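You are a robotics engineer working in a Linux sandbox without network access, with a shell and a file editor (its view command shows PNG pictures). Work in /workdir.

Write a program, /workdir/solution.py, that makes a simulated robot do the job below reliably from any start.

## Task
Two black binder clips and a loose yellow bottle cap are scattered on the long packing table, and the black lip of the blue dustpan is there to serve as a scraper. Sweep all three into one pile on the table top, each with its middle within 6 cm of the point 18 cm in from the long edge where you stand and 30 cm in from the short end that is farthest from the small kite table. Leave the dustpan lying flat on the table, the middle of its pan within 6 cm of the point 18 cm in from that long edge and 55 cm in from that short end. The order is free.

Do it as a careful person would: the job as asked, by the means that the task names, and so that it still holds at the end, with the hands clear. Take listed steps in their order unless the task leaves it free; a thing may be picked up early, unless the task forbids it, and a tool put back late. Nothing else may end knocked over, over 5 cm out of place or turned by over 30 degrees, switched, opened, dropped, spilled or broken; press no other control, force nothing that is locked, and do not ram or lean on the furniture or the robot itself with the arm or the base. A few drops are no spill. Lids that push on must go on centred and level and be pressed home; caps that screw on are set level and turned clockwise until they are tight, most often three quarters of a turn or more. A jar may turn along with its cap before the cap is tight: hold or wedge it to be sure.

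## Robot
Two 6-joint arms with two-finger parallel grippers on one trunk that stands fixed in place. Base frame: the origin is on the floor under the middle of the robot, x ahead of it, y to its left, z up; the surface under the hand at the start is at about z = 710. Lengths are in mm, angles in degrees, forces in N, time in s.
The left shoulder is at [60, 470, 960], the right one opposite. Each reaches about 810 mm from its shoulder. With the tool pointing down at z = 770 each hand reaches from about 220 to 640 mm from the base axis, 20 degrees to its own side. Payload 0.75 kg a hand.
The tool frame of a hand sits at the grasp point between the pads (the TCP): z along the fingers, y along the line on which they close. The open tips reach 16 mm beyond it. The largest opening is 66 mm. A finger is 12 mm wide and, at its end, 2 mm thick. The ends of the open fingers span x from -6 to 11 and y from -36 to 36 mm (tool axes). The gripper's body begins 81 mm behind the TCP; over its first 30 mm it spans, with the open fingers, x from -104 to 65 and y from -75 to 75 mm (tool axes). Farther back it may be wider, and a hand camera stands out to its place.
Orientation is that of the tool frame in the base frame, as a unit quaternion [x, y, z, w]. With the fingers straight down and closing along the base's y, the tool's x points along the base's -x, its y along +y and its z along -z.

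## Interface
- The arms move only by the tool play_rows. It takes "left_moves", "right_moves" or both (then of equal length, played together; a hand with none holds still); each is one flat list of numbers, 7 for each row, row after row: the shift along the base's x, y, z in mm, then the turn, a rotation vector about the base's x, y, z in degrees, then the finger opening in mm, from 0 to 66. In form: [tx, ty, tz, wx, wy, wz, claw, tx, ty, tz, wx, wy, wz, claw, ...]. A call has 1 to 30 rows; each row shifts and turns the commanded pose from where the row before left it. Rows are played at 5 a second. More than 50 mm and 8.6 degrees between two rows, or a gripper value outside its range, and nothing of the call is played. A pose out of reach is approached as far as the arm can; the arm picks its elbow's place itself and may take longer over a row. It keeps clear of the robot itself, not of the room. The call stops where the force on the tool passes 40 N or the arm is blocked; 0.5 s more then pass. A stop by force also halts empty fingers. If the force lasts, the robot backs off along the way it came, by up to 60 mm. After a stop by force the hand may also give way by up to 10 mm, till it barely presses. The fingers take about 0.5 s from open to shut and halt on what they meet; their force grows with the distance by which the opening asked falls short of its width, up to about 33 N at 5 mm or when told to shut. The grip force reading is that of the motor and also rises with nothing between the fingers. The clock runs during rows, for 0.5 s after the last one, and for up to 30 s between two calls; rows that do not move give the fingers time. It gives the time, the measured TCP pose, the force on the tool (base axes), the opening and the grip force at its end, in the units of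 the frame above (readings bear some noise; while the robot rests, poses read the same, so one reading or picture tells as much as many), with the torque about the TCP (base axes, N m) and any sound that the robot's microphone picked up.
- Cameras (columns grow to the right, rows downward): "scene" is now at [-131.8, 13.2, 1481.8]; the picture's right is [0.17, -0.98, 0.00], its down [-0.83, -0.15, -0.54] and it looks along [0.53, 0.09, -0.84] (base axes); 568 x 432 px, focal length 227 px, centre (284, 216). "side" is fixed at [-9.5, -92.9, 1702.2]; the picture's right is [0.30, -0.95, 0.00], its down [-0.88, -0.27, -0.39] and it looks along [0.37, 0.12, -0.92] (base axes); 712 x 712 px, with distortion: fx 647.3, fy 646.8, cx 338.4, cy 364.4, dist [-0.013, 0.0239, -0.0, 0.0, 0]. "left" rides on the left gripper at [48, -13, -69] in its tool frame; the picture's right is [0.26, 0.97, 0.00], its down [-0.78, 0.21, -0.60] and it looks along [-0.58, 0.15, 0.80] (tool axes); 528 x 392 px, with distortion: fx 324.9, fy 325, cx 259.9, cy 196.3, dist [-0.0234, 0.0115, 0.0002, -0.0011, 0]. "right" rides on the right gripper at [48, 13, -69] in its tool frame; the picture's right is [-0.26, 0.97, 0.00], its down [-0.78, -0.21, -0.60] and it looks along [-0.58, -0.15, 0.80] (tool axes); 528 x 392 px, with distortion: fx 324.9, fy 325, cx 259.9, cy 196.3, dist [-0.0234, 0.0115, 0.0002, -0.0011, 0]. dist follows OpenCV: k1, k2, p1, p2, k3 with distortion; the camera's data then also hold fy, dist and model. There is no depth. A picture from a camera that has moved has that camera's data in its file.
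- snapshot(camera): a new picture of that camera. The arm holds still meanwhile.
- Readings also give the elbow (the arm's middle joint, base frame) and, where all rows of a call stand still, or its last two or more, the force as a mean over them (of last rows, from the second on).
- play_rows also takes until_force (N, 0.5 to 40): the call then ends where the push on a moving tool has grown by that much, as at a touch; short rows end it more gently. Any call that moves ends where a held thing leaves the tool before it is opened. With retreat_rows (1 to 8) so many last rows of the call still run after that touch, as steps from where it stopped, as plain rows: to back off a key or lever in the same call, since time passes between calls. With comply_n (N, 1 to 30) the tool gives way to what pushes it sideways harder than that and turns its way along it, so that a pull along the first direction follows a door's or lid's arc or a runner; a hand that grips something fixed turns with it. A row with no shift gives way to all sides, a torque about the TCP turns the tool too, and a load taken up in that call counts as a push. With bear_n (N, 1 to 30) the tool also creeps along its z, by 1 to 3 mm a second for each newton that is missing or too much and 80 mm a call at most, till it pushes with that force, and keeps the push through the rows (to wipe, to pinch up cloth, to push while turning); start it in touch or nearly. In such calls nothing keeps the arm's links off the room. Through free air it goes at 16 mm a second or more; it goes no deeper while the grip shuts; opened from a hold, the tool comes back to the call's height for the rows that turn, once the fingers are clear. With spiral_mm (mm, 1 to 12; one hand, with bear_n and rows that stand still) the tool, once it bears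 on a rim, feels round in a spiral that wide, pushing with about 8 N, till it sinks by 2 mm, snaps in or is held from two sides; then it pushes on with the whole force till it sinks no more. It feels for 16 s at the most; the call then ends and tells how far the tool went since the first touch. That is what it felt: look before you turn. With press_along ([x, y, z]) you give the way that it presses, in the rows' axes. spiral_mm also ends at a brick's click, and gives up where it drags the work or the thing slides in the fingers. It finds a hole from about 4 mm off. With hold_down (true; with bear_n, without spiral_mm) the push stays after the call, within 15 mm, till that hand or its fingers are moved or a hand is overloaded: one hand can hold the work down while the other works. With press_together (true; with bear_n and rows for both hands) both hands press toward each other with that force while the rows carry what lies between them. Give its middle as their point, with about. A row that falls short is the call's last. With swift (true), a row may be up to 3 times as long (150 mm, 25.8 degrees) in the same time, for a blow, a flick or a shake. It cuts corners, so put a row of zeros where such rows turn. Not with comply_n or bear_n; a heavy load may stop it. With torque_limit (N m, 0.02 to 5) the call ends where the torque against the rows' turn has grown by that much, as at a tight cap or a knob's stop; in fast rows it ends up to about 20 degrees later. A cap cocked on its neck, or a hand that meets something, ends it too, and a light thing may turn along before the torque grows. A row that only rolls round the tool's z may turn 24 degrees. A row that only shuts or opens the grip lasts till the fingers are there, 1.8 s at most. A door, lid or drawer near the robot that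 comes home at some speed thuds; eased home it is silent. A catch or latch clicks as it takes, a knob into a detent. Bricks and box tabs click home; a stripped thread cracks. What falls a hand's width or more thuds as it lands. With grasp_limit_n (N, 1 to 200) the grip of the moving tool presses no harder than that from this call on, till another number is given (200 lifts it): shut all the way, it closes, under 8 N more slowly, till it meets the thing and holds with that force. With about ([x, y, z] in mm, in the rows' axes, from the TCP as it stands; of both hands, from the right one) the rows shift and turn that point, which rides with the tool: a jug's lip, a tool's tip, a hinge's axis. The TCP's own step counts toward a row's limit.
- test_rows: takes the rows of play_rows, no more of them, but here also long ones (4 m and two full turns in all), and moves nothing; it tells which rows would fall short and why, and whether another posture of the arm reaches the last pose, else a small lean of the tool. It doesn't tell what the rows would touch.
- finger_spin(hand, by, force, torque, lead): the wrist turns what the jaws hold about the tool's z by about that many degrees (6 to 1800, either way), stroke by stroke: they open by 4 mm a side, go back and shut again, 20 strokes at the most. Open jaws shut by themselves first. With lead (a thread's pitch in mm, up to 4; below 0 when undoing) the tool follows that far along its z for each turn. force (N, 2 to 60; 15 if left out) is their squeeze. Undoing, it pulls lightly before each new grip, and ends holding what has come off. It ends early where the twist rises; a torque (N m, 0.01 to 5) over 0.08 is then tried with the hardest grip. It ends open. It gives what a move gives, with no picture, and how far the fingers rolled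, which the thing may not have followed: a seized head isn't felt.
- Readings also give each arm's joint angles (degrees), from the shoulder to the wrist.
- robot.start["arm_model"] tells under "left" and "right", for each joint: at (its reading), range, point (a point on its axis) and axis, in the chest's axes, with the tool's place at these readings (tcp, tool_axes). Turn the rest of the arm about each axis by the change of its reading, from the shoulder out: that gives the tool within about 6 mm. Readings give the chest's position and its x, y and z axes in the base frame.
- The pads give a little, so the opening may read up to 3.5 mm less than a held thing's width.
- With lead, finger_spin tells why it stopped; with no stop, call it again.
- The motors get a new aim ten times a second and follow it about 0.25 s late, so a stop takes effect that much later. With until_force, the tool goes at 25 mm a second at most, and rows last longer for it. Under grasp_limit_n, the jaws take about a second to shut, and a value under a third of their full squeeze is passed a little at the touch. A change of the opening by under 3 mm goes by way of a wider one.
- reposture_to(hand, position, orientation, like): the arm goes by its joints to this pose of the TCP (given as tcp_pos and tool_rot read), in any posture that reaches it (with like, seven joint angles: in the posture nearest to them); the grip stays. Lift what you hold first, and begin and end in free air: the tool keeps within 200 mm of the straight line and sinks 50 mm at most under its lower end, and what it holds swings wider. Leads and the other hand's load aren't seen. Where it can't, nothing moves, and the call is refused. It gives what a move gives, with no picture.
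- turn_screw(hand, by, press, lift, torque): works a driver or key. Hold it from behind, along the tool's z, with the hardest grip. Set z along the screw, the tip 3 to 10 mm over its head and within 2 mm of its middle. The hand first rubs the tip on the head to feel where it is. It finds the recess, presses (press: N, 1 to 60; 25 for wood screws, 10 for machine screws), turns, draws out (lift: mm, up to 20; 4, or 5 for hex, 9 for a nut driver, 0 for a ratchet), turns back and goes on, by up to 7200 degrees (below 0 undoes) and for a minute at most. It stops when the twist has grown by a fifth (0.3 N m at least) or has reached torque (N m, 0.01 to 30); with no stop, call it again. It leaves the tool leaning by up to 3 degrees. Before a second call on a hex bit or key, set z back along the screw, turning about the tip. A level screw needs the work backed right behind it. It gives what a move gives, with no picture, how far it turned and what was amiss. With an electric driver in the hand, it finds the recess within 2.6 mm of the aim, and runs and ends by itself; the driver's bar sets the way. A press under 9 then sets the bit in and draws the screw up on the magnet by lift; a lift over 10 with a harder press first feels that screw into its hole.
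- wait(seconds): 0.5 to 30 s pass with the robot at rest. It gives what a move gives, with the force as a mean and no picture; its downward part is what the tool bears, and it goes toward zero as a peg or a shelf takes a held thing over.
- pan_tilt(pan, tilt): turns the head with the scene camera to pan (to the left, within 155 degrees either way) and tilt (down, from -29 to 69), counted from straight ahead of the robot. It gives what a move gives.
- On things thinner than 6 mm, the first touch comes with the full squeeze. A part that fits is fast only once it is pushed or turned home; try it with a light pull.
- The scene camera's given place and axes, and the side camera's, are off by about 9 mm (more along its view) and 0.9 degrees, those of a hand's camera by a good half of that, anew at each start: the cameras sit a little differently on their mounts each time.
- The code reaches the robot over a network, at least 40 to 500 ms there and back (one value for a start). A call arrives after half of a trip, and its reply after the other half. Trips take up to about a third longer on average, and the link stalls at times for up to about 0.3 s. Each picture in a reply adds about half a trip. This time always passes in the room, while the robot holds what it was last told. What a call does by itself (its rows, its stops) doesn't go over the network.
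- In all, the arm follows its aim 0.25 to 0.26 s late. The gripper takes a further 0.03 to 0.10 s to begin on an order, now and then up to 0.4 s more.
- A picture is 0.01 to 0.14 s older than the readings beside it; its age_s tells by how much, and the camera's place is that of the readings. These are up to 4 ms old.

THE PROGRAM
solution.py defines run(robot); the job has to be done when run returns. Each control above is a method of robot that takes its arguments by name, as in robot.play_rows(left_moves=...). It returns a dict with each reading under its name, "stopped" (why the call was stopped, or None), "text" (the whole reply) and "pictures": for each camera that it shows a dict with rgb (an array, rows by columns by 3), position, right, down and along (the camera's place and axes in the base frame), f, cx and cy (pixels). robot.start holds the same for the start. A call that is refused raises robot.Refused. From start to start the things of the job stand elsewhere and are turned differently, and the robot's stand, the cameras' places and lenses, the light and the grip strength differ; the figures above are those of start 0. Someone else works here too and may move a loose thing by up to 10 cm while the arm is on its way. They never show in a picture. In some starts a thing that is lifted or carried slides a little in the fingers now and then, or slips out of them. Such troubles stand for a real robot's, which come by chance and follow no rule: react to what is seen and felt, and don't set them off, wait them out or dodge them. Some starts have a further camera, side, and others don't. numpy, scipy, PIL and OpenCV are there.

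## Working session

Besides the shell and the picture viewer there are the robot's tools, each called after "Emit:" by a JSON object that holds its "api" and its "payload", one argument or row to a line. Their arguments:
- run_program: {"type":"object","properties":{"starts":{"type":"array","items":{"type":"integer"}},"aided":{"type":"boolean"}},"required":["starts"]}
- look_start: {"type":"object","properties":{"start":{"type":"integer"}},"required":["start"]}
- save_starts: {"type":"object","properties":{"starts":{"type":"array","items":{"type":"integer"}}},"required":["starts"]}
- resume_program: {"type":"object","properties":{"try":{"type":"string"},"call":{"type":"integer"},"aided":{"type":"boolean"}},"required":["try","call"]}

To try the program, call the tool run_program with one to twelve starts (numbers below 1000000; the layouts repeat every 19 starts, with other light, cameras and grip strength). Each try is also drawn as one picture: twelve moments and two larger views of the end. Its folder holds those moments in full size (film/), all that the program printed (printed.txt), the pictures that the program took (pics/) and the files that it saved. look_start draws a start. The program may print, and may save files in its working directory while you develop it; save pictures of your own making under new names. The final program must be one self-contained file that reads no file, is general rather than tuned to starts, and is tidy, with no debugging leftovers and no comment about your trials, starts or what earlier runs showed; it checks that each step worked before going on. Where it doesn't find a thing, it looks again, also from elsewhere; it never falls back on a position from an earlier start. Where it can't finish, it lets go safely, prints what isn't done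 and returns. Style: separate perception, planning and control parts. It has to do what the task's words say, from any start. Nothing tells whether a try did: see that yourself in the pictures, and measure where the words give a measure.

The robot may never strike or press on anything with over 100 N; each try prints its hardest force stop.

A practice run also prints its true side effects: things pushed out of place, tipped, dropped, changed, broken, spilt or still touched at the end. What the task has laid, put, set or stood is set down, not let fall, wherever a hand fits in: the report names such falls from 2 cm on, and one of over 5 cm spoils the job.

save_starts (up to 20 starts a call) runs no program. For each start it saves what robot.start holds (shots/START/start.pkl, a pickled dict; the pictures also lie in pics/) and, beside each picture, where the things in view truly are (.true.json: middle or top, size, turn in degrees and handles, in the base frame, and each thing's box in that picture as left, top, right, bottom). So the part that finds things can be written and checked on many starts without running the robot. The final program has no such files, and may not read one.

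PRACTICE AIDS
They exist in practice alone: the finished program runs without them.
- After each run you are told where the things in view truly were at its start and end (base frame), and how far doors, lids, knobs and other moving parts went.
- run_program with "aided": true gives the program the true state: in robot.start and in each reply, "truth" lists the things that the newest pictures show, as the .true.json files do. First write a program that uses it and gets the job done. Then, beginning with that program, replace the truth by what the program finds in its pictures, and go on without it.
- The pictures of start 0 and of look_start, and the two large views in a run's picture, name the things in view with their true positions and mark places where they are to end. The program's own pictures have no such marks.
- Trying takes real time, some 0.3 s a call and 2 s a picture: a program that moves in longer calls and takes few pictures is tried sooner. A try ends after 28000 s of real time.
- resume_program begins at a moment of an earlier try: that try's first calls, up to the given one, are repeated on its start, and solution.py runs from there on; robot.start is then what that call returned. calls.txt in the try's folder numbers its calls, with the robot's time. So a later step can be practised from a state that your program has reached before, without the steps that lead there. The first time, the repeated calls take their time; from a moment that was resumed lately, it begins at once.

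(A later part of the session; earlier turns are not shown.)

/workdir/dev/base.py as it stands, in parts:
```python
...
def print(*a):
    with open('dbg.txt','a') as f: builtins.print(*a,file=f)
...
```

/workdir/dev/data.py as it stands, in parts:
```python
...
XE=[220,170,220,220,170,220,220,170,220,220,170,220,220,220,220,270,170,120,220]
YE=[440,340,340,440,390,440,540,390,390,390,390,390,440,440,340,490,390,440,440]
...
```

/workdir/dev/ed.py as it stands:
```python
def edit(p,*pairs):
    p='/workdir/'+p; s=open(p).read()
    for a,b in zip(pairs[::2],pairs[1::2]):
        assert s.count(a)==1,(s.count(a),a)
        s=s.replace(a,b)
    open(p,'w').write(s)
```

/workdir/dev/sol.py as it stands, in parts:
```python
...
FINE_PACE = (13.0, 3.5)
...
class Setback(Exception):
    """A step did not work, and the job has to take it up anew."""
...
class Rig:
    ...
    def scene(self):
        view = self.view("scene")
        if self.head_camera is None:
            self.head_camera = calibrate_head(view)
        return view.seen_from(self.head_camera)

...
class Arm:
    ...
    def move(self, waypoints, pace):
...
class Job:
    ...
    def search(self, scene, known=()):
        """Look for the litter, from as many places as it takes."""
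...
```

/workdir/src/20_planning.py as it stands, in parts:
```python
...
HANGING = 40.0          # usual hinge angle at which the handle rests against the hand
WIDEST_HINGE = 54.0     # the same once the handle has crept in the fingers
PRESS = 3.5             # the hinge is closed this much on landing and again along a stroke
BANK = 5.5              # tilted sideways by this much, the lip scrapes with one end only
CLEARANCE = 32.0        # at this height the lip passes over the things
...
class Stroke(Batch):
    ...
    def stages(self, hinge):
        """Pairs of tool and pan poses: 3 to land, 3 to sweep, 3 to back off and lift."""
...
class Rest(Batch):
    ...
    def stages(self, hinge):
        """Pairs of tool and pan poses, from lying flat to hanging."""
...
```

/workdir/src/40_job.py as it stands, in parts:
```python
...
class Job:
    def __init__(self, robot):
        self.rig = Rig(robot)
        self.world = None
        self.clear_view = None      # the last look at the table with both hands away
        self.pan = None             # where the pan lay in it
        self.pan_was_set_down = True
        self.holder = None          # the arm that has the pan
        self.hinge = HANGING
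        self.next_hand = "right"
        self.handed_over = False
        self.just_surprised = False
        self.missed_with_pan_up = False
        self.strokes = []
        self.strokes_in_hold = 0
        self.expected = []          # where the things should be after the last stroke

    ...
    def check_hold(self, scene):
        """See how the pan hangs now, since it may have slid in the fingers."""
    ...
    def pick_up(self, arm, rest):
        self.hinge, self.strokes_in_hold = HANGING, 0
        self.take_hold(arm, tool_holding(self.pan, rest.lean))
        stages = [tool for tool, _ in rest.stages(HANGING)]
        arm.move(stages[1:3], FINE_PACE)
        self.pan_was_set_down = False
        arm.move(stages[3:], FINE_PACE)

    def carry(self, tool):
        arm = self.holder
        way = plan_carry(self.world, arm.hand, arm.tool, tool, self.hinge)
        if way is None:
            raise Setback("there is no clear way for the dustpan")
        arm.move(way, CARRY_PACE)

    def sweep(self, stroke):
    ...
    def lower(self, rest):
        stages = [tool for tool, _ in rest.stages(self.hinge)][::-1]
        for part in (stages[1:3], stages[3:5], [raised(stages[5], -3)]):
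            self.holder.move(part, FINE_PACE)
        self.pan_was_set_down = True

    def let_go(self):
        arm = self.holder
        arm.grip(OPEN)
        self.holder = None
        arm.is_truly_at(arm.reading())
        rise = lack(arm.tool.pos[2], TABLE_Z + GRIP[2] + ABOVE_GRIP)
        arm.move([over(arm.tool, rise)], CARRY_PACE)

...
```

Emit:
{"api": "run_program", "payload": {
  "starts": [760016,950001,950017,475042,380010,7600,380008,380015,7610,9504,475033,380014],
  "aided": true
}}

```text
start 760016: the program ran to its end; ended at 167 s after 89 calls; force stops 0; side effects: none; picture: runs/042_start760016/film.png
truly, at the start (base frame, mm): binder clip middle [252.0, 314.0, 718.0], turned 153.0 degrees; packing table front top [300.0, -360.0, 710.0], turned -90.0 degrees; binder clip middle [494.0, 98.0, 718.0], turned 104.0 degrees; lid middle [270.0, -20.0, 717.0], turned -90.0 degrees; dustpan middle [309.0, -394.0, 742.0], turned 90.0 degrees
truly, at the end (base frame, mm): binder clip middle [346.0, 121.0, 718.0], turned 151.0 degrees; packing table front top [300.0, -360.0, 710.0], turned -90.0 degrees; binder clip middle [370.0, 96.0, 718.0], turned 97.0 degrees; lid middle [333.0, 76.0, 717.0], turned -94.0 degrees; dustpan middle [357.0, -111.0, 742.0], turned -75.0 degrees
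The clips and the cap are in the pile, and the dustpan lies at its place.

start 950001: the program ran to its end; ended at 221 s after 132 calls; force stops 0; side effects: none; picture: runs/042_start950001/film.png
truly, at the start (base frame, mm): binder clip middle [241.0, 77.0, 718.0], turned -7.0 degrees; packing table front top [300.0, -410.0, 710.0], turned -90.0 degrees; binder clip middle [473.0, -76.0, 718.0], turned -42.0 degrees; lid middle [270.0, -70.0, 717.0], turned -90.0 degrees; dustpan middle [405.0, -322.0, 742.0], turned -88.0 degrees
truly, at the end (base frame, mm): binder clip middle [339.0, 74.0, 718.0], turned 24.0 degrees; packing table front top [300.0, -410.0, 710.0], turned -90.0 degrees; binder clip middle [399.0, 43.0, 718.0], turned -81.0 degrees; lid middle [356.0, 6.0, 717.0], turned -102.0 degrees; dustpan middle [410.0, -209.0, 742.0], turned -178.0 degrees
The clips and the cap are in the pile, and the dustpan lies at its place.

start 950017: the program ran to its end; ended at 177 s after 101 calls; force stops 0; side effects: none; picture: runs/042_start950017/film.png
truly, at the start (base frame, mm): binder clip middle [335.0, 320.0, 718.0], turned 134.0 degrees; packing table front top [250.0, -310.0, 710.0], turned -90.0 degrees; binder clip middle [403.0, 6.0, 718.0], turned -74.0 degrees; lid middle [220.0, 30.0, 717.0], turned -90.0 degrees; dustpan middle [310.0, -318.0, 742.0], turned 90.0 degrees
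truly, at the end (base frame, mm): binder clip middle [349.0, 141.0, 718.0], turned -155.0 degrees; packing table front top [250.0, -310.0, 710.0], turned -90.0 degrees; binder clip middle [336.0, 109.0, 718.0], turned -139.0 degrees; lid middle [293.0, 112.0, 717.0], turned -86.0 degrees; dustpan middle [325.0, -59.0, 742.0], turned -103.0 degrees
The clips and the cap are in the pile, and the dustpan lies at its place.

start 475042: the program ran to its end; ended at 137 s after 80 calls; force stops 0; side effects: none; picture: runs/042_start475042/film.png
truly, at the start (base frame, mm): binder clip middle [417.0, 196.0, 718.0], turned 90.0 degrees; packing table front top [300.0, -360.0, 710.0], turned -90.0 degrees; binder clip middle [478.0, -105.0, 718.0], turned 163.0 degrees; lid middle [270.0, -20.0, 717.0], turned -90.0 degrees; dustpan middle [322.0, -336.0, 742.0], turned -179.0 degrees
truly, at the end (base frame, mm): binder clip middle [362.0, 108.0, 718.0], turned 63.0 degrees; packing table front top [300.0, -360.0, 710.0], turned -90.0 degrees; binder clip middle [360.0, 62.0, 718.0], turned 152.0 degrees; lid middle [335.0, 81.0, 717.0], turned -82.0 degrees; dustpan middle [359.0, -109.0, 742.0], turned -75.0 degrees
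The clips and the cap are in the pile, and the dustpan lies at its place.

start 380010: the program ran to its end; ended at 136 s after 77 calls; force stops 0; side effects: none; picture: runs/042_start380010/film.png
truly, at the start (base frame, mm): binder clip middle [369.0, 190.0, 718.0], turned 43.0 degrees; packing table front top [300.0, -360.0, 710.0], turned -90.0 degrees; binder clip middle [456.0, -19.0, 718.0], turned 33.0 degrees; lid middle [270.0, -20.0, 717.0], turned -90.0 degrees; dustpan middle [332.0, -244.0, 742.0], turned -93.0 degrees
truly, at the end (base frame, mm): binder clip middle [351.0, 128.0, 718.0], turned 71.0 degrees; packing table front top [300.0, -360.0, 710.0], turned -90.0 degrees; binder clip middle [362.0, 85.0, 718.0], turned 38.0 degrees; lid middle [336.0, 72.0, 717.0], turned -87.0 degrees; dustpan middle [348.0, -115.0, 742.0], turned -76.0 degrees
The clips and the cap are in the pile, and the dustpan lies at its place.

start 7600: the program ran to its end; ended at 149 s after 83 calls; force stops 0; side effects: none; picture: runs/042_start7600/film.png
truly, at the start (base frame, mm): binder clip middle [359.0, 332.0, 718.0], turned 10.0 degrees; packing table front top [350.0, -310.0, 710.0], turned -90.0 degrees; binder clip middle [484.0, 26.0, 718.0], turned 141.0 degrees; lid middle [320.0, 30.0, 717.0], turned -90.0 degrees; dustpan middle [370.0, -261.0, 742.0], turned 4.0 degrees
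truly, at the end (base frame, mm): binder clip middle [379.0, 161.0, 718.0], turned 8.0 degrees; packing table front top [350.0, -310.0, 710.0], turned -90.0 degrees; binder clip middle [416.0, 122.0, 718.0], turned 156.0 degrees; lid middle [386.0, 120.0, 717.0], turned -95.0 degrees; dustpan middle [393.0, -75.0, 742.0], turned -61.0 degrees
The clips and the cap are in the pile, and the dustpan lies at its place.

start 380008: the program ran to its end; ended at 245 s after 122 calls; force stops 0; side effects: none; picture: runs/042_start380008/film.png
truly, at the start (base frame, mm): binder clip middle [335.0, 329.0, 718.0], turned -160.0 degrees; packing table front top [350.0, -360.0, 710.0], turned -90.0 degrees; binder clip middle [551.0, -63.0, 718.0], turned 34.0 degrees; lid middle [320.0, -20.0, 717.0], turned -90.0 degrees; dustpan middle [401.0, -321.0, 742.0], turned -4.0 degrees
truly, at the end (base frame, mm): binder clip middle [390.0, 109.0, 718.0], turned -161.0 degrees; packing table front top [350.0, -360.0, 710.0], turned -90.0 degrees; binder clip middle [414.0, 61.0, 718.0], turned 19.0 degrees; lid middle [374.0, 76.0, 717.0], turned -88.0 degrees; dustpan middle [391.0, -124.0, 742.0], turned -61.0 degrees
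The clips and the cap are in the pile, and the dustpan lies at its place.

start 380015: the program ran to its end; ended at 197 s after 106 calls; force stops 0; side effects: none; picture: runs/042_start380015/film.png
truly, at the start (base frame, mm): binder clip middle [320.0, 249.0, 718.0], turned -121.0 degrees; packing table front top [400.0, -260.0, 710.0], turned -90.0 degrees; binder clip middle [544.0, 106.0, 718.0], turned 41.0 degrees; lid middle [370.0, 80.0, 717.0], turned -90.0 degrees; dustpan middle [439.0, -210.0, 742.0], turned 1.0 degrees
truly, at the end (base frame, mm): binder clip middle [446.0, 198.0, 718.0], turned -135.0 degrees; packing table front top [400.0, -260.0, 710.0], turned -90.0 degrees; binder clip middle [452.0, 172.0, 718.0], turned 45.0 degrees; lid middle [423.0, 168.0, 717.0], turned -85.0 degrees; dustpan middle [437.0, -17.0, 742.0], turned -61.0 degrees
Trying again: the right arm stopped: stopped in row 16 (right hand): the held thing left the tool; the commanded pose is now the measured one
The clips and the cap are in the pile, and the dustpan lies at its place.

start 7610: the program ran to its end; ended at 140 s after 81 calls; force stops 0; side effects: none; picture: runs/042_start7610/film.png
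truly, at the start (base frame, mm): binder clip middle [369.0, 190.0, 718.0], turned 43.0 degrees; packing table front top [300.0, -360.0, 710.0], turned -90.0 degrees; binder clip middle [456.0, -19.0, 718.0], turned 33.0 degrees; lid middle [270.0, -20.0, 717.0], turned -90.0 degrees; dustpan middle [332.0, -244.0, 742.0], turned -93.0 degrees
truly, at the end (base frame, mm): binder clip middle [348.0, 125.0, 718.0], turned 68.0 degrees; packing table front top [300.0, -360.0, 710.0], turned -90.0 degrees; binder clip middle [355.0, 82.0, 718.0], turned 46.0 degrees; lid middle [330.0, 74.0, 717.0], turned -93.0 degrees; dustpan middle [351.0, -117.0, 742.0], turned -76.0 degrees
The clips and the cap are in the pile, and the dustpan lies at its place.

start 9504: the program ran to its end; ended at 388 s after 211 calls; force stops 3, the hardest at 40 N; side effects: none; picture: runs/042_start9504/film.png
truly, at the start (base frame, mm): binder clip middle [417.0, 196.0, 718.0], turned 90.0 degrees; packing table front top [300.0, -360.0, 710.0], turned -90.0 degrees; binder clip middle [478.0, -105.0, 718.0], turned 163.0 degrees; lid middle [270.0, -20.0, 717.0], turned -90.0 degrees; dustpan middle [322.0, -336.0, 742.0], turned -179.0 degrees
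truly, at the end (base frame, mm): binder clip middle [346.0, 67.0, 718.0], turned 113.0 degrees; packing table front top [300.0, -360.0, 710.0], turned -90.0 degrees; binder clip middle [330.0, 94.0, 718.0], turned 157.0 degrees; lid middle [387.0, 80.0, 717.0], turned 80.0 degrees; dustpan middle [366.0, -119.0, 742.0], turned -75.0 degrees
Trying again: the left arm stopped: stopped in row 12 (left hand): the held thing left the tool; the commanded pose is now the measured one
Trying again: the dustpan has slid in the fingers
Trying again: the left arm stopped: stopped in row 1 (left hand): the held thing left the tool; the commanded pose is now the measured one
Trying again: the dustpan has slid in the fingers
Trying again: the left arm stopped: stopped in row 5 (left hand): the force on the tool passed its limit at 40 N (the readings are from after the stop); the commanded pose is now the measured one
Trying again: the left arm stopped: stopped in row 3 (left hand): the force on the tool passed its limit at 40 N (the readings are from after the stop); the commanded pose is now the measured one
Trying again: the left arm stopped: stopped in row 3 (left hand): the force on the tool passed its limit at 40 N (the readings are from after the stop); the commanded pose is now the measured one
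The clips and the cap are in the pile, and the dustpan lies at its place.

start 475033: the program ran to its end; ended at 181 s after 92 calls; force stops 0; side effects: none; picture: runs/042_start475033/film.png
truly, at the start (base frame, mm): binder clip middle [291.0, 272.0, 718.0], turned -4.0 degrees; packing table front top [350.0, -410.0, 710.0], turned -90.0 degrees; binder clip middle [538.0, -103.0, 718.0], turned 72.0 degrees; lid middle [320.0, -70.0, 717.0], turned -90.0 degrees; dustpan middle [402.0, -347.0, 742.0], turned 2.0 degrees
truly, at the end (base frame, mm): binder clip middle [376.0, 63.0, 718.0], turned 1.0 degrees; packing table front top [350.0, -410.0, 710.0], turned -90.0 degrees; binder clip middle [411.0, 39.0, 718.0], turned 27.0 degrees; lid middle [379.0, 21.0, 717.0], turned -96.0 degrees; dustpan middle [387.0, -161.0, 742.0], turned -63.0 degrees
The clips and the cap are in the pile, and the dustpan lies at its place.

start 380014: the program ran to its end; ended at 318 s after 150 calls; force stops 3, the hardest at 40 N; side effects: none; picture: runs/042_start380014/film.png
truly, at the start (base frame, mm): binder clip middle [291.0, 272.0, 718.0], turned -4.0 degrees; packing table front top [350.0, -410.0, 710.0], turned -90.0 degrees; binder clip middle [538.0, -103.0, 718.0], turned 72.0 degrees; lid middle [320.0, -70.0, 717.0], turned -90.0 degrees; dustpan middle [402.0, -347.0, 742.0], turned 2.0 degrees
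truly, at the end (base frame, mm): binder clip middle [401.0, 83.0, 718.0], turned 73.0 degrees; packing table front top [350.0, -410.0, 710.0], turned -90.0 degrees; binder clip middle [398.0, 40.0, 718.0], turned 47.0 degrees; lid middle [375.0, 31.0, 717.0], turned -82.0 degrees; dustpan middle [375.0, -160.0, 742.0], turned -61.0 degrees
Trying again: the left arm stopped: stopped in row 4 (left hand): the force on the tool passed its limit at 40 N (the readings are from after the stop); the commanded pose is now the measured one
Trying again: the left arm stopped: stopped in row 1 (left hand): the force on the tool passed its limit at 40 N (the readings are from after the stop); the commanded pose is now the measured one
Trying again: the left arm stopped: stopped in row 3 (left hand): the force on the tool passed its limit at 40 N (the readings are from after the stop); the commanded pose is now the measured one
Trying again: the right arm stopped: stopped in row 8 (right hand): the held thing left the tool; the commanded pose is now the measured one
Trying again: the right arm stopped: stopped in row 9 (right hand): the held thing left the tool; the commanded pose is now the measured one
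The clips and the cap are in the pile, and the dustpan lies at its place.
```

```bash
cd /workdir && grep -B7 -A3 "force on the tool.*\|STOP" runs/042_start380014/dbg.txt | grep -v PRINT | cut -c1-170 | head -70; grep "SWEEP\|LAY\|PICK" runs/042_start380014/dbg.txt | cut -c1-150
```

```text
 81 177.9   hold (9.6,0.1,-4.7) (0.2,-2.8,0.6) hinge 44.1
 82 180.7     l 5 tcp(414,126,952) op22 F24 lip(396,255) z(46,37) y93 p45 rel(-2,-45,-1) g(-234,-1,46)
 83 180.7   hold (0.4,0.2,0.5) (0.1,-1.3,-1.1) hinge 46.0
 83 180.7 SEEN cap(378,30):24/46 clip(414,78):39/42 clip(410,31):12/40
 83 180.7 LAY left lip (449,-288) yaw -60 lean 24 slide (0)
 84 188.0     l 26 tcp(362,-108,896) op22 F37 lip(455,-307) z(56,81) y-59 p18 rel(6,-41,-1) g(-245,9,43)
 85 188.0   hold (1.8,-5.7,-0.4) (-2.1,3.6,1.9) hinge 43.0
 86 190.6     l 10 tcp(361,-102,872) op22 F30 lip(453,-299) z(31,53) y-60 p19 rel(2,-41,1) g(-245,8,43) STOP stopped in row 4 (left hand): the force on the tool passed it
 87 190.6   hold (-2.3,1.1,2.3) (-0.1,0.2,-0.1) hinge 42.8
 87 190.6 SEEN cap(378,31):24/46 clip(412,31):13/42 clip(415,76):38/46
 87 190.6 LAY left lip (449,-288) yaw -60 lean 24 slide (0)
 88 193.2     l 1 tcp(361,-96,864) op22 F29 lip(452,-292) z(26,38) y-60 p19 rel(2,-41,2) g(-244,9,43) STOP stopped in row 1 (left hand): the force on the tool passed its 
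 89 193.2   hold (-3.1,1.3,3.3) (-0.2,0.3,-0.2) hinge 42.9
 90 195.3     l 6 tcp(362,-76,849) op22 F23 lip(461,-261) z(1,13) y-57 p22 rel(2,-41,2) g(-244,8,43) STOP stopped in row 3 (left hand): the force on the tool passed its l
 91 195.3   hold (-0.5,-0.2,-0.3) (-0.1,0.1,-0.8) hinge 42.6
 92 198.3     l 6 tcp(414,47,923) op22 F27 lip(578,-56) z(59,67) y-28 p27 rel(2,-41,1) g(-241,9,43)
 93 198.3   hold (-0.5,3.1,-6.4) (-0.6,0.3,-0.0) hinge 42.2
--
 98 210.2     l 2 tcp(361,-40,754) op22 F17 lip(465,-257) z(0,0) y-61 p0 rel(0,-26,2) g(-241,11,44)
 99 212.2     l 3 tcp(356,-31,734) op66 F5 lip(465,-257) z(0,0) y-61 p0 rel(0,-23,2) g(-251,11,24)
102 217.4 SEEN cap(377,30):25/46 clip(411,31):13/33 clip(416,76):38/46
102 217.4 PICK right lean 8 slide 0 pan lip (463,-254) yaw -61.8 true (465,-257) -61.8
105 225.4   over (1.0,-1.6,-0.5) (-1.3,0.9,-0.6)
110 233.8     r 3 tcp(351,-46,750) op21 F9 lip(467,-257) z(0,0) y-61 p0 rel(-1,-8,-1) g(-240,0,40)
111 235.4     r 3 tcp(355,-49,774) op21 F23 lip(466,-256) z(-1,-1) y-61 p5 rel(1,-14,0) g(-241,0,40)
112 237.9     r 16 tcp(366,-72,839) op0 F15 lip(466,-259) z(0,0) y-61 p0 rel(1,-8,0) g(-212,0,129) STOP stopped in row 8 (right hand): the held thing left the tool; the c
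113 239.8     r 3 tcp(366,-70,839) op66 F6 lip(466,-259) z(0,0) y-61 p0 rel(1,-8,0) g(-213,1,129)
116 246.7 SEEN cap(377,30):26/46 clip(411,32):13/39 clip(416,76):38/46
116 246.7 PICK right lean 8 slide 0 pan lip (464,-255) yaw -61.8 true (466,-259) -61.6
119 254.3   over (1.0,-1.5,-0.6) (-1.1,0.8,-0.6)
124 262.7     r 3 tcp(352,-49,750) op22 F6 lip(467,-258) z(0,0) y-61 p0 rel(0,-8,-1) g(-238,1,40)
125 264.2     r 3 tcp(356,-51,775) op22 F22 lip(467,-257) z(0,-1) y-61 p6 rel(0,-14,0) g(-240,0,40)
126 267.0     r 16 tcp(369,-80,850) op0 F17 lip(470,-261) z(0,0) y-61 p0 rel(1,-8,0) g(-207,-3,140) STOP stopped in row 9 (right hand): the held thing left the tool; the 
127 269.0     r 3 tcp(369,-79,850) op66 F14 lip(470,-261) z(0,0) y-61 p0 rel(1,-8,0) g(-208,-3,140)
130 275.8 SEEN cap(377,30):25/46 clip(411,31):13/39 clip(415,76):39/46
  6   9.8 PICK right lean 0 slide 0 pan lip (570,-337) yaw 2.7 true (573,-340) 2.3
 17  33.0 SWEEP right drag (566,-199)->(376,-39) yaw -40 pitch 47 skew 0 bank 0 score 166 exp (313,-64) (401,19) (289,253)
 28  54.9 SWEEP right push (353,-129)->(417,-20) yaw 59 pitch 55 skew 0 bank 0 score 131 exp (376,28) (289,254) (409,30)
 39  75.7 LAY right lip (461,-280) yaw -60 lean 8 slide (0)
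 48 104.5 PICK left lean 24 slide 0 pan lip (470,-279) yaw -60.2 true (474,-282) -59.8
 59 125.2 SWEEP left drag (216,256)->(358,251) yaw 177 pitch 39 skew 0 bank 0 score 34 exp (378,30) (412,31) (379,250)
 71 152.0 SWEEP left drag (351,321)->(364,75) yaw 93 pitch 55 skew 0 bank 0 score 187 exp (378,30) (411,30) (400,60)
 83 180.7 LAY left lip (449,-288) yaw -60 lean 24 slide (0)
 87 190.6 LAY left lip (449,-288) yaw -60 lean 24 slide (0)
 93 198.3 LAY left lip (461,-248) yaw -60 lean 24 slide (0)
102 217.4 PICK right lean 8 slide 0 pan lip (463,-254) yaw -61.8 true (465,-257) -61.8
116 246.7 PICK right lean 8 slide 0 pan lip (464,-255) yaw -61.8 true (466,-259) -61.6
130 275.8 PICK right lean 8 slide 0 pan lip (467,-258) yaw -62.0 true (470,-261) -61.7
141 297.8 LAY right lip (461,-312) yaw -60 lean 8 slide (0)
```

```bash
cd /workdir && grep "SWEEP\|LAY\|PICK\|STOP\|SEEN\|slid" runs/042_start9504/dbg.txt | cut -c1-170; echo; grep "SWEEP\|LAY\|PICK\|STOP\|SEEN\|slid" runs/042_start950001/dbg.txt | cut -c1-170;  echo; grep "TABLE\|SWEEP\|SEEN" runs/042_start950017/dbg.txt | cut -c1-170; grep TABLE runs/042*/dbg.txt
```

```text
  6   9.1 SEEN cap(272,-21):137/46 clip(433,193):130/53 clip(482,-91):219/38
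  6   9.1 PICK right lean -8 slide 70 pan lip (150,-336) yaw -179.4 true (151,-339) -179.0
 17  28.4 SEEN cap(272,-21):137/46 clip(433,193):130/52 clip(482,-91):219/38
 17  28.4 SWEEP right push (462,-197)->(313,8) yaw 137 pitch 47 skew 11 bank 0 score 156 exp (264,-14) (433,193) (351,68)
 26  44.4 SEEN cap(270,-19):137/46 clip(367,83):13/42 clip(433,193):130/53
 26  44.4 LAY right lip (356,-279) yaw -90 lean 8 slide (0)
 36  74.6 SEEN cap(270,-19):137/46 clip(433,193):130/53 clip(367,83):13/33
 36  74.6 PICK left lean 24 slide 0 pan lip (367,-271) yaw -89.2 true (368,-274) -89.0
 46  91.1     l 12 tcp(368,-61,907) op0 F10 lip(365,-273) z(0,0) y-91 p0 rel(1,-25,2) g(-213,-2,197) STOP stopped in row 12 (left hand): the held thing left the tool; the
 50  97.3 SEEN cap(270,-19):137/46 clip(367,83):14/33 clip(433,193):130/53
 50  97.3 PICK left lean 24 slide 0 pan lip (364,-272) yaw -91.5 true (365,-273) -91.3
 63 115.3 SEEN cap(270,-19):137/46 clip(367,82):13/41 clip(432,193):129/52
 63 115.3 SWEEP left drag (292,-97)->(359,11) yaw -121 pitch 31 skew 0 bank 0 score 145 exp (329,77) (367,82) (432,193)
 65 118.7 PRINT Trying again: the dustpan has slid in the fingers
 67 120.4     l 6 tcp(430,60,976) op0 F20 lip(334,-100) z(0,0) y-117 p0 rel(-2,-26,-3) g(-186,10,266) l(527,100) b(417,196) b(301,244) STOP stopped in row 1 (left hand): 
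 71 125.8 SEEN cap(528,99):174/46 clip(286,246):171/53 clip(433,193):130/53
 71 125.8 PICK left lean 16 slide 0 pan lip (335,-99) yaw -117.6 true (334,-100) -117.8
 84 149.9 SEEN cap(528,99):173/46 clip(286,246):171/52 clip(432,192):129/52
 84 149.9 SWEEP left drag (580,157)->(410,163) yaw -1 pitch 39 skew 0 bank -5 score 88 exp (372,104) (286,246) (391,194)
 95 170.7 SEEN cap(398,109):47/46 clip(409,193):117/47 clip(286,246):171/53
 95 170.7 SWEEP left push (476,243)->(459,109) yaw -97 pitch 47 skew 0 bank 5 score 26 exp (396,96) (397,104) (286,246)
104 188.6 SEEN cap(392,69):42/46 clip(286,246):171/53 clip(394,98):40/41
104 188.6 SWEEP left drag (322,328)->(385,137) yaw 108 pitch 55 skew 0 bank 5 score 108 exp (392,69) (334,102) (394,98)
116 212.8 SEEN cap(392,69):42/46 clip(393,98):39/38 clip(321,97):34/52
116 212.8 SWEEP left push (418,161)->(374,128) yaw -143 pitch 47 skew 0 bank 0 score 81 exp (392,68) (384,92) (321,97)
119 223.2 PRINT Trying again: the dustpan has slid in the fingers
120 223.2 SEEN cap(392,69):42/46 clip(321,96):34/48 clip(394,97):39/41
120 223.2 LAY left lip (375,-263) yaw -75 lean 24 slide (0)
123 230.5     l 13 tcp(349,-93,929) op22 F14 lip(376,-248) z(10,20) y-75 p42 rel(2,-66,1) g(-254,4,42) STOP stopped in row 5 (left hand): the force on the tool passed its
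124 230.5 SEEN cap(393,69):42/46 clip(321,96):34/48 clip(394,98):39/41
124 230.5 LAY left lip (363,-251) yaw -75 lean 8 slide (0)
125 232.5     l 3 tcp(346,-88,932) op22 F25 lip(374,-244) z(13,23) y-75 p42 rel(1,-66,0) g(-254,3,42) STOP stopped in row 3 (left hand): the force on the tool passed its 
126 232.5 SEEN cap(392,69):42/46 clip(321,96):34/48 clip(394,98):39/41
126 232.5 LAY left lip (387,-211) yaw -75 lean 8 slide (0)
127 235.9     l 3 tcp(349,-76,926) op22 F29 lip(376,-230) z(7,16) y-75 p43 rel(1,-65,1) g(-254,3,43) STOP stopped in row 3 (left hand): the force on the tool passed its l
128 235.9 SEEN cap(392,69):42/46 clip(321,96):34/48 clip(394,98):40/41
128 235.9 LAY left lip (387,-211) yaw -75 lean 8 slide (0)
137 253.2 SEEN cap(392,69):42/46 clip(394,97):40/41 clip(318,91):37/49
137 253.2 PICK right lean -8 slide 0 pan lip (404,-209) yaw -75.2 true (406,-212) -74.9
148 272.3 SEEN cap(392,69):42/46 clip(321,96):34/48 clip(395,98):41/41
148 272.3 SWEEP right drag (490,123)->(429,44) yaw 52 pitch 31 skew 0 bank 5 score 3 exp (369,38) (321,96) (368,62)
159 291.7 SEEN cap(379,27):66/46 clip(353,50):39/33 clip(301,84):53/41
159 291.7 SWEEP right push (350,-8)->(353,56) yaw 87 pitch 47 skew 0 bank 0 score 123 exp (381,75) (354,69) (301,84)
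170 306.6 SEEN cap(380,77):27/46 clip(301,103):55/42 clip(352,77):12/35
170 306.6 LAY right lip (387,-275) yaw -75 lean 8 slide (0)
179 332.3 SEEN cap(380,77):27/46 clip(301,103):55/46 clip(351,76):13/33
179 332.3 PICK left lean 24 slide 0 pan lip (395,-266) yaw -74.2 true (397,-269) -73.9
190 347.4 SEEN cap(380,77):28/46 clip(301,103):55/42 clip(352,77):12/35
190 347.4 SWEEP left drag (232,102)->(307,103) yaw -179 pitch 47 skew 0 bank 0 score 99 exp (380,77) (326,104) (352,77)
201 366.2 SEEN cap(387,78):33/46 clip(336,105):25/46 clip(360,72):16/37
201 366.2 LAY left lip (387,-275) yaw -75 lean 24 slide (0)
211 387.3 SEEN cap(386,78):33/46 clip(336,105):24/46 clip(360,73):16/33

  7   8.9 SEEN cap(272,-70):138/46 clip(460,-87):164/48 clip(243,64):114/44
  7   8.9 PICK right lean 8 slide 0 pan lip (410,-487) yaw -88.2 true (411,-493) -88.0
 19  31.7 SEEN cap(272,-71):138/46 clip(460,-87):164/48 clip(243,64):114/44
 19  31.7 SWEEP right push (500,-135)->(368,22) yaw 109 pitch 39 skew -21 bank 0 score 147 exp (272,-71) (375,38) (243,64)
 32  56.1 SEEN cap(270,-79):146/46 clip(382,40):26/33 clip(243,63):114/44
 32  56.1 SWEEP right drag (217,-109)->(321,-119) yaw 174 pitch 39 skew 0 bank 0 score 13 exp (360,-88) (382,40) (243,63)
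 44  74.6 SEEN cap(360,-91):131/46 clip(381,40):26/33 clip(243,62):114/44
 44  74.6 SWEEP right push (361,-126)->(357,-5) yaw 91 pitch 47 skew 0 bank 0 score 154 exp (356,16) (381,40) (243,62)
 56  92.0 SEEN cap(358,6):33/46 clip(381,39):25/33 clip(243,64):115/43
 56  92.0 LAY right lip (387,-292) yaw -75 lean 8 slide (0)
 66 118.2 SEEN clip(381,39):25/33 cap(356,1):38/46 clip(242,63):115/44
 66 118.2 PICK left lean 24 slide 0 pan lip (392,-283) yaw -75.3 true (393,-288) -75.3
 83 138.8 SEEN cap(358,6):33/46 clip(381,39):25/33
 89 144.8 SEEN cap(358,6):34/46 clip(381,39):25/33
 89 144.8 LAY left lip (387,-324) yaw -75 lean 24 slide (0)
 99 159.2 SEEN cap(358,6):34/46 clip(381,39):25/33 clip(244,63):113/44
 99 159.2 PICK right lean 8 slide 0 pan lip (394,-323) yaw -74.9 true (396,-328) -74.6
111 179.8 SEEN cap(358,6):34/46 clip(381,39):25/33 clip(243,63):114/44
111 179.8 SWEEP right drag (181,-8)->(326,-26) yaw -176 pitch 55 skew 11 bank 0 score 168 exp (358,6) (381,39) (337,57)
123 206.9 SEEN cap(358,6):33/46 clip(380,39):24/33 clip(344,59):22/33
123 206.9 LAY right lip (238,-210) yaw -180 lean 8 slide (0)
132 220.6 SEEN cap(358,6):34/46 clip(381,39):25/33 clip(344,59):22/33

  9  14.1 TABLE pile (300.5,138.2) yaw 0.19
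 11  14.1 SEEN clip(385,1):161/43 clip(346,327):194/53 cap(219,25):139/46
 23  32.7 SEEN clip(385,1):161/43 clip(346,327):194/53 cap(220,25):139/46
 23  32.7 SWEEP right push (457,-37)->(333,121) yaw 107 pitch 31 skew -21 bank 0 score 142 exp (307,126) (346,327) (220,25)
 33  50.9 SEEN clip(310,126):15/36 clip(346,327):194/53 cap(219,25):139/46
 44  82.7 SEEN clip(310,126):15/35 clip(346,327):194/53 cap(220,25):139/46
 59 105.4 SEEN clip(310,126):15/34 clip(345,327):194/53
 68 115.5 SEEN clip(310,126):14/34 clip(345,327):193/53
 68 115.5 SWEEP left drag (415,390)->(382,166) yaw 81 pitch 39 skew 0 bank 5 score 111 exp (310,126) (319,155)
 80 137.4 SEEN clip(325,142):25/42 clip(299,103):34/36 cap(220,27):137/46
 80 137.4 SWEEP left drag (241,-67)->(328,26) yaw -132 pitch 31 skew 0 bank 0 score 216 exp (325,142) (299,103) (297,110)
 92 160.7 SEEN cap(296,111):28/46 clip(340,152):41/42 clip(326,122):30/33
101 177.0 SEEN cap(296,111):27/46 clip(340,152):41/39 clip(327,121):31/33
runs/042_start380008/dbg.txt:  5   9.7 TABLE pile (401.1,89.9) yaw 0.24
runs/042_start380010/dbg.txt:  5   8.8 TABLE pile (355.7,87.9) yaw 0.19
runs/042_start380014/dbg.txt:  5   9.8 TABLE pile (401.0,39.9) yaw 0.33
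runs/042_start380015/dbg.txt:  5   9.8 TABLE pile (446.6,188.4) yaw 0.18
runs/042_start475033/dbg.txt:  5   9.3 TABLE pile (402.9,40.9) yaw 0.34
runs/042_start475042/dbg.txt:  9  13.2 TABLE pile (361.3,88.0) yaw 0.20
runs/042_start7600/dbg.txt:  5   9.4 TABLE pile (398.2,139.2) yaw 0.32
runs/042_start760016/dbg.txt:  9  12.8 TABLE pile (359.9,89.0) yaw 0.16
runs/042_start7610/dbg.txt:  5   9.0 TABLE pile (354.8,87.9) yaw 0.28
runs/042_start950001/dbg.txt:  5   8.9 TABLE pile (355.2,40.1) yaw 0.18
runs/042_start950017/dbg.txt:  9  14.1 TABLE pile (300.5,138.2) yaw 0.19
runs/042_start9504/dbg.txt:  5   9.1 TABLE pile (354.7,88.6) yaw 0.31
```

```bash
cd /workdir && awk '($1>=56 && $1<=68) || ($1>=112 && $1<=134)' runs/042_start9504/dbg.txt | cut -c1-180; echo; grep -B6 -A14 "has slid" runs/034_start475004/dbg.txt | cut -c1-170
```

```text
 58 109.5     l 3 tcp(372,-38,753) op22 F20 lip(366,-273) z(0,0) y-91 p0 rel(0,-24,0) g(-236,-2,43)
 59 110.8     l 3 tcp(373,-39,776) op22 F8 lip(367,-271) z(0,0) y-91 p0 rel(0,-24,1) g(-232,-2,66)
 60 113.7     l 11 tcp(371,-55,892) op22 F11 lip(361,-228) z(2,3) y-92 p31 rel(0,-55,1) g(-242,1,62)
 61 113.7   hold (-8.5,7.6,-11.4) (-0.0,-0.8,-1.5) hinge 56.9
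 62 115.3     l 3 tcp(369,-47,972) op22 F10 lip(355,-230) z(94,92) y-94 p28 rel(0,-55,1) g(-242,2,62)
 63 115.3   hold (2.7,-2.5,-5.0) (0.0,0.1,0.0) hinge 56.3
 63 115.3 SEEN cap(270,-19):137/46 clip(367,82):13/41 clip(432,193):129/52
 63 115.3 SWEEP left drag (292,-97)->(359,11) yaw -121 pitch 31 skew 0 bank 0 score 145 exp (329,77) (367,82) (432,193)
 64 118.7     l 5 tcp(430,60,976) op22 F30 lip(339,-94) z(87,88) y-121 p29 rel(0,-55,0) g(-243,-2,65)
 65 118.7   hold (6.8,1.3,-7.5) (0.0,0.1,0.0) hinge 57.9
 65 118.7 PRINT Trying again: the dustpan has slid in the fingers
 66 118.7   hold None
 67 120.4     l 6 tcp(430,60,976) op0 F20 lip(334,-100) z(0,0) y-117 p0 rel(-2,-26,-3) g(-186,10,266) l(527,100) b(417,196) b(301,244) STOP stopped in row 1 (left hand): the held t
 67 120.4 PRINT Trying again: the left arm stopped: stopped in row 1 (left hand): the held thing left the tool; the commanded pose is now the measured one
 68 122.0     l 3 tcp(429,60,976) op66 F17 lip(334,-100) z(0,0) y-117 p0 rel(-1,-26,-3) g(-186,10,266)
112 208.8     l 2 tcp(397,64,943) op22 F25 lip(375,163) z(0,13) y107 p53 rel(-2,-42,-1) g(-243,-4,52)
113 210.7     l 6 tcp(403,64,1000) op22 F11 lip(381,174) z(58,77) y107 p51 rel(-2,-45,0) g(-243,-5,52)
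114 210.7   hold (0.7,1.7,-2.3) (0.1,-0.2,-0.2) hinge 46.1
115 212.8     l 5 tcp(445,167,967) op22 F21 lip(398,285) z(44,40) y108 p47 rel(-1,-49,-1) g(-245,-3,52)
116 212.8   hold (-1.2,3.5,-1.2) (0.1,-0.3,0.5) hinge 49.9
116 212.8 SEEN cap(392,69):42/46 clip(393,98):39/38 clip(321,97):34/52
116 212.8 SWEEP left push (418,161)->(374,128) yaw -143 pitch 47 skew 0 bank 0 score 81 exp (392,68) (384,92) (321,97)
117 220.1     l 30 tcp(506,224,978) op22 F25 lip(542,111) z(40,40) y-71 p52 rel(1,-57,1) g(-252,1,44)
118 223.2     l 12 tcp(531,245,983) op22 F30 lip(444,178) z(43,42) y-144 p54 rel(-1,-56,0) g(-251,-3,46)
119 223.2   hold (-5.0,-4.9,-0.5) (-0.5,-0.4,-0.3) hinge 58.3
119 223.2 PRINT Trying again: the dustpan has slid in the fingers
120 223.2   hold (-1.7,-0.3,0.5) (-0.2,-0.2,-0.1) hinge 58.9
120 223.2 SEEN cap(392,69):42/46 clip(321,96):34/48 clip(394,97):39/41
120 223.2 LAY left lip (375,-263) yaw -75 lean 24 slide (0)
121 228.1     l 14 tcp(350,-95,984) op22 F14 lip(379,-256) z(69,78) y-75 p41 rel(2,-65,1) g(-255,4,42)
122 228.1   hold (4.7,-10.9,8.7) (-0.1,0.4,0.3) hinge 66.8
123 230.5     l 13 tcp(349,-93,929) op22 F14 lip(376,-248) z(10,20) y-75 p42 rel(2,-66,1) g(-254,4,42) STOP stopped in row 5 (left hand): the force on the tool passed its limit at 
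123 230.5 PRINT Trying again: the left arm stopped: stopped in row 5 (left hand): the force on the tool passed its limit at 40 N (the readings are from after the stop); the command
124 230.5   hold (-4.1,1.9,5.6) (-0.3,1.1,-0.6) hinge 66.9
124 230.5 SEEN cap(393,69):42/46 clip(321,96):34/48 clip(394,98):39/41
124 230.5 LAY left lip (363,-251) yaw -75 lean 8 slide (0)
125 232.5     l 3 tcp(346,-88,932) op22 F25 lip(374,-244) z(13,23) y-75 p42 rel(1,-66,0) g(-254,3,42) STOP stopped in row 3 (left hand): the force on the tool passed its limit at 4
125 232.5 PRINT Trying again: the left arm stopped: stopped in row 3 (left hand): the force on the tool passed its limit at 40 N (the readings are from after the stop); the command
126 232.5   hold (-3.0,1.4,4.1) (0.1,-0.5,0.5) hinge 67.1
126 232.5 SEEN cap(392,69):42/46 clip(321,96):34/48 clip(394,98):39/41
126 232.5 LAY left lip (387,-211) yaw -75 lean 8 slide (0)
127 235.9     l 3 tcp(349,-76,926) op22 F29 lip(376,-230) z(7,16) y-75 p43 rel(1,-65,1) g(-254,3,43) STOP stopped in row 3 (left hand): the force on the tool passed its limit at 40
127 235.9 PRINT Trying again: the left arm stopped: stopped in row 3 (left hand): the force on the tool passed its limit at 40 N (the readings are from after the stop); the command
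128 235.9   hold (-2.4,1.0,1.2) (-0.1,0.4,-0.1) hinge 66.7
128 235.9 SEEN cap(392,69):42/46 clip(321,96):34/48 clip(394,98):40/41
128 235.9 LAY left lip (387,-211) yaw -75 lean 8 slide (0)
129 239.6     l 3 tcp(367,-52,970) op22 F32 lip(403,-219) z(65,70) y-75 p38 rel(1,-65,0) g(-254,4,42)
130 239.6   hold (3.7,-0.3,-3.7) (0.2,-0.7,0.8) hinge 66.5
131 243.4     l 13 tcp(351,-10,848) op22 F7 lip(400,-218) z(-1,0) y-76 p22 rel(1,-41,0) g(-251,2,48)
132 245.8     l 9 tcp(344,26,756) op22 F14 lip(404,-210) z(10,11) y-75 p-2 rel(1,-5,0) g(-242,3,48)
133 246.7     l 1 tcp(344,28,746) op22 F15 lip(404,-209) z(36,37) y-75 p-9 rel(0,2,0) g(-241,3,41)
134 248.6     l 3 tcp(340,34,732) op66 F8 lip(406,-212) z(0,0) y-74 p0 rel(-1,-7,0) g(-254,1,22)

 57 106.2     l 6 tcp(480,120,968) op21 F6 lip(473,-57) z(92,92) y-92 p28 rel(0,-53,0) g(-236,-1,59)
 58 106.2   hold (-4.9,0.9,-1.3) (-0.0,-1.0,0.2) hinge 54.4
 58 106.2 SEEN cap(332,77):24/46 clip(363,81):11/35 clip(431,192):129/52
 58 106.2 SWEEP left drag (503,219)->(437,65) yaw 45 pitch 47 skew -21 bank 5 score 35 exp (332,77) (363,81) (378,97)
 59 113.3     l 24 tcp(402,134,999) op21 F12 lip(493,195) z(65,84) y44 p46 rel(-1,-55,1) g(-232,3,68)
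 60 113.3   hold (-11.5,-23.9,1.9) (1.2,1.2,-0.3) hinge 59.5
 60 113.3 PRINT Trying again: the dustpan has slid in the fingers
 61 113.3   hold (-3.5,-0.1,2.4) (0.0,0.0,0.2) hinge 59.5
 62 115.0     l 2 tcp(414,141,991) op21 F22 lip(513,226) z(75,82) y44 p41 rel(1,-55,2) g(-232,2,67)
 63 115.0   hold (-4.7,-1.2,0.6) (0.7,0.7,0.7) hinge 54.0
 63 115.0 SEEN cap(332,78):24/46 clip(431,193):129/33 clip(363,82):11/39
 63 115.0 SWEEP left push (511,214)->(436,79) yaw -119 pitch 47 skew 0 bank 5 score 30 exp (332,78) (377,97) (363,82)
 64 122.8     l 28 tcp(563,365,994) op21 F26 lip(528,247) z(90,60) y-119 p45 rel(-3,-53,0) g(-234,-1,61)
 65 122.8   hold (-5.1,28.6,9.1) (-1.2,-2.3,-0.7) hinge 54.5
 66 124.5     l 4 tcp(564,342,953) op21 F4 lip(520,227) z(45,23) y-120 p45 rel(0,-53,0) g(-235,-1,61)
 67 126.2     l 5 tcp(565,337,923) op21 F22 lip(517,216) z(20,1) y-119 p42 rel(1,-47,1) g(-233,-1,61)
 68 128.0     l 6 tcp(528,271,924) op21 F24 lip(478,155) z(16,0) y-120 p44 rel(1,-46,1) g(-234,-1,61) l(329,79) b(399,171) b(354,71)
 69 130.0     l 7 tcp(493,203,925) op21 F19 lip(443,83) z(18,0) y-119 p43 rel(1,-44,1) g(-236,-2,60) l(327,78) b(359,113) b(354,66)
 70 131.0     l 2 tcp(499,217,921) op21 F11 lip(449,94) z(17,0) y-118 p42 rel(1,-43,1) g(-235,-1,60)
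 71 132.8     l 6 tcp(503,222,972) op21 F10 lip(451,100) z(66,51) y-119 p42 rel(1,-43,1) g(-236,-2,60)
 72 132.8   hold (7.7,2.5,-5.9) (0.5,0.7,-0.5) hinge 44.9
```

```bash
cd /workdir && python3 - <<'E'
import glob,re,numpy as np
first=[];R=[]
for f in sorted(glob.glob('runs/0[1-4]*/dbg.txt')):
    if int(f[5:8])<15: continue
    seq=None
    for l in open(f):
        if ' PICK ' in l: seq=[]; R.append((f[5:-8],seq)); g=''
        elif seq is None: continue
        elif m:=re.search(r' g\((-?\d+),-?\d+,(-?\d+)\)',l): g='(%s,%s)'%m.groups()
        elif m:=re.search(r'hinge (-?[\d.]+)',l): seq.append((float(m[1]),g))
        elif ' SWEEP ' in l: seq.append((0,'S'))
        elif ' LAY ' in l: seq.append((0,'L'))
R=[r for r in R if r[1]]
F=np.array([r[1][0][0] for r in R]); print(len(F),np.sort(F)[-25:])
M=np.array([max(r[1])[0] for r in R]); print([(t,int((M>t).sum())) for t in (46,48,50,52,54,57)])
for n,s in R:
    if max(s)[0]>51: print(n,' '.join(g if h==0 else '%d%s'%(h,g if h>51 else '') for h,g in s)[:230])
E
```

```text
394 [57.8 58.  58.2 60.3 61.  61.  62.2 62.4 63.9 64.  65.2 66.6 66.8 66.8
 66.9 66.9 66.9 67.  67.2 67.3 67.7 68.  74.1 76.5 82.1]
[(46, 99), (48, 70), (50, 54), (52, 43), (54, 42), (57, 41)]
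015_start107 82(-238,69) L 59(-237,70)
015_start112 44 44 S 45 44 45 S 45 44 45 S 47 46 51(-247,52) S 54(-245,55) 54(-245,54) 54(-245,54) S 62(-250,51) 61(-250,50) 60(-249,51) L 64(-249,52)
015_start4 50 S 60(-257,67) 59(-258,67) L 73(-258,65)
016_start1903 41 41 S 43 43 46 S 43 41 47 S 52 48 50 L 54
016_start1918 43 41 S 47 46 47 S 51 42 43 S 45 33 33 L 44
018_start3809 40 S 40 42 43 S 43 47 48 L 63
020_start5704 62 66 L 69
020_start5704 62 62 L 61
020_start5704 76 L 79
020_start5704 61 L 60
020_start5704 53 S 53 48 48 S 50 43 45 L 58
020_start5708 41 S 41 40 41 S 43 42 42 S 48 44 46 S 48 35 34 S 43 46 49 L 52
020_start5708 57 57 L 57
020_start5708 40 S 40 42 44 S 45 43 43 S 47 32 39 S 40 37 46 S 57 57 59 L 61
022_start7610 53 S 60 60 L 73
026_start380008 42 S 49 40 43 S 50 48 42 S 59 59 L 66 66 L 72
026_start380008 40 41 S 43 57 61 L 65
026_start380010 63 L 74
026_start380010 65 L 74
026_start380010 58 L 61
026_start380010 67 L 77
026_start380010 58 L 62
026_start380010 67 L 75
026_start380010 61 L 67
026_start380010 66 L 75
026_start380010 57 L 64
026_start380010 60 L 67
026_start380010 66 L 77
026_start380010 66 L 73
026_start380010 67 L 75
026_start380010 66 L 75
026_start380010 66 L 76
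026_start380010 68 L 75
026_start380010 67 L 75
026_start380010 64 L 70
026_start380010 66 L 77
026_start380010 74 L 81
027_start380008 47 S 51 40 43 S 46 53 53 S 63 63 L 70
027_start380008 40 S 39 34 39 S 43 43 43 S 46 47 47 S 48 39 44 S 52 51 67 L 70
027_start570017 40 40 S 41 42 41 S 44 47 46 S 50 43 51 S 48 42 L 46
034_start475004 55(-238,59) 55(-238,59) S 54(-238,60) 54(-237,60) 54(-236,59) S 59(-232,68) 59(-232,68) 54(-232,67) S 54(-234,61) 44 L 54(-238,60)
034_start475016 41 42 S 43 38 41 S 41 45 46 S 50 48 50 L 67(-250,50)
042_start7600 42 42 S 43 40 43 S 44 40 41 S 42 40 42 L 51(-246,50)
042_start9504 56(-242,62) 56(-242,62) S 57(-243,65)
042_start9504 42 42 S 48 43 47 S 44 43 S 49 46 49 S 58(-251,46) 58(-251,46) L 66(-255,42) 66(-254,42) L 67(-254,42) L 66(-254,43) L 66(-254,42)
042_start9504 41 S 42 43 43 L 62(-253,45)
```

```bash
cd /workdir && grep -A5 "PICK" runs/034_start475004/dbg.txt | cut -c1-150; python3 - <<'E'
import glob,re,numpy as np
G=[]
for f in sorted(glob.glob('runs/0[3-4]*/dbg.txt')):
    L=open(f).read().split('\n')
    for i,l in enumerate(L):
        if ' PICK ' in l:
            for k in L[i+1:i+4]:
                if m:=re.search(r'op2.* g\((-?\d+),(-?\d+),(-?\d+)\)',k): G.append([int(x) for x in m.groups()]); break
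print(len(G),np.percentile(G,[0,10,50,90,100],axis=0))
F=[]
for f in sorted(glob.glob('runs/0[2-4]*/dbg.txt')):
    if int(f[5:8])<27: continue
    F+=[float(x) for x in re.findall(r' PICK (?:.*\n){1,8}?.*hinge (-?[\d.]+)',open(f).read())]
print(len(F),np.sort(F)[-12:])
E
```

```text
  6   8.8 PICK right lean -8 slide 70 pan lip (150,-336) yaw -179.4 true (151,-339) -179.0
  9  15.3   over (1.5,5.6,0.7) (-4.0,-2.6,2.7)
 13  20.7     r 3 tcp(380,-339,748) op20 F6 lip(149,-339) z(0,0) y-178 p0 rel(0,8,-1) g(-232,7,38) l(270,-20) b(417,196) b(478,-105)
 14  22.9     r 8 tcp(450,-338,776) op20 F17 lip(220,-341) z(17,19) y-177 p2 rel(1,6,-1) g(-231,5,39)
 15  27.1     r 18 tcp(371,-339,959) op20 F11 lip(210,-348) z(83,72) y179 p38 rel(-3,-38,0) g(-233,-3,36)
 16  27.1   hold (-6.8,-6.4,5.8) (-3.3,-0.0,-1.2) hinge 39.2
--
 35  72.9 PICK left lean 24 slide 0 pan lip (363,-271) yaw -89.7 true (364,-273) -89.7
 38  78.8   over (-0.5,0.3,-0.2) (-2.3,-0.9,3.0)
 42  84.2     l 3 tcp(363,-40,751) op21 F4 lip(364,-275) z(0,0) y-90 p0 rel(0,-24,0) g(-235,-1,41)
 43  85.4     l 3 tcp(363,-41,774) op21 F5 lip(364,-271) z(1,1) y-89 p0 rel(0,-24,0) g(-230,-1,62)
 44  88.2     l 11 tcp(362,-58,894) op21 F10 lip(359,-235) z(13,16) y-89 p30 rel(0,-53,0) g(-238,1,59)
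 45  88.2   hold (-10.4,4.4,-6.5) (-0.0,-0.3,-0.4) hinge 55.5
71 [[-242.  -15.   37.]
 [-240.   -4.   39.]
 [-234.   -1.   41.]
 [-229.    7.   45.]
 [-226.   11.   50.]]
114 [43.3 43.3 43.3 43.6 43.8 44.2 44.2 45.9 46.6 47.2 55.5 56.9]
```

```bash
cd /workdir/dev && python3 - <<'E'
from ed import edit
edit('src/20_planning.py',
'''WIDEST_HINGE = 54.0     # the same once the handle has crept in the fingers
''','''WIDEST_HINGE = 54.0     # the same once the handle has crept in the fingers
SHALLOW_HINGE = 51.0    # in a fresh grip, a wider one means that only the fingertips hold it
''')
edit('src/40_job.py',
'''        self.just_surprised = False
''','''        self.just_surprised = False
        self.just_put_back = False
''',
'''        arm.move(stages[3:], FINE_PACE)

''','''        arm.move(stages[3:], FINE_PACE)
        self.check_hold(self.rig.scene())
        self.just_put_back = self.hinge > SHALLOW_HINGE and not self.just_put_back
        if self.just_put_back:
            self.lower(rest)
            self.let_go()
            raise Setback("the handle slid toward the fingertips")

''')
E
python3 - <<'E'
import glob,re,numpy as np
from data import XE,YE
D={}
for f in sorted(glob.glob('../runs/0[2-4]*/dbg.txt')):
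    if int(f[8:11])<24 or int(f[8:11]) in (40,41): continue
    s=int(f.split('start')[1].split('/')[0])%19
    m=re.search(r'(\d+) +[\d.]+ TABLE pile \(([\d.]+),([\d.]+)\)',open(f).read())
    if m: D.setdefault((XE[s],int(m[1])>6),[]).append(round(float(m[2])-XE[s]-180))
for k in sorted(D): print(k,sorted(D[k]))
E
```

```text
(120, False) [9]
(120, True) [-7, 0, 0, 9]
(170, False) [-2, 1, 1, 2, 2, 3, 3, 3, 3, 3, 3, 3, 3, 3, 4, 4, 4, 4, 5, 5, 5, 5, 5, 5, 5, 5, 5, 5, 5, 6, 6, 6, 7]
(170, True) [10, 11]
(220, False) [-3, -2, -2, -2, -1, 0, 0, 0, 0, 0, 0, 0, 1, 1, 1, 1, 1, 1, 2, 2, 2, 2, 2, 2, 2, 2, 3, 3, 3, 4, 4]
(270, False) [-4, -3, -2]
```

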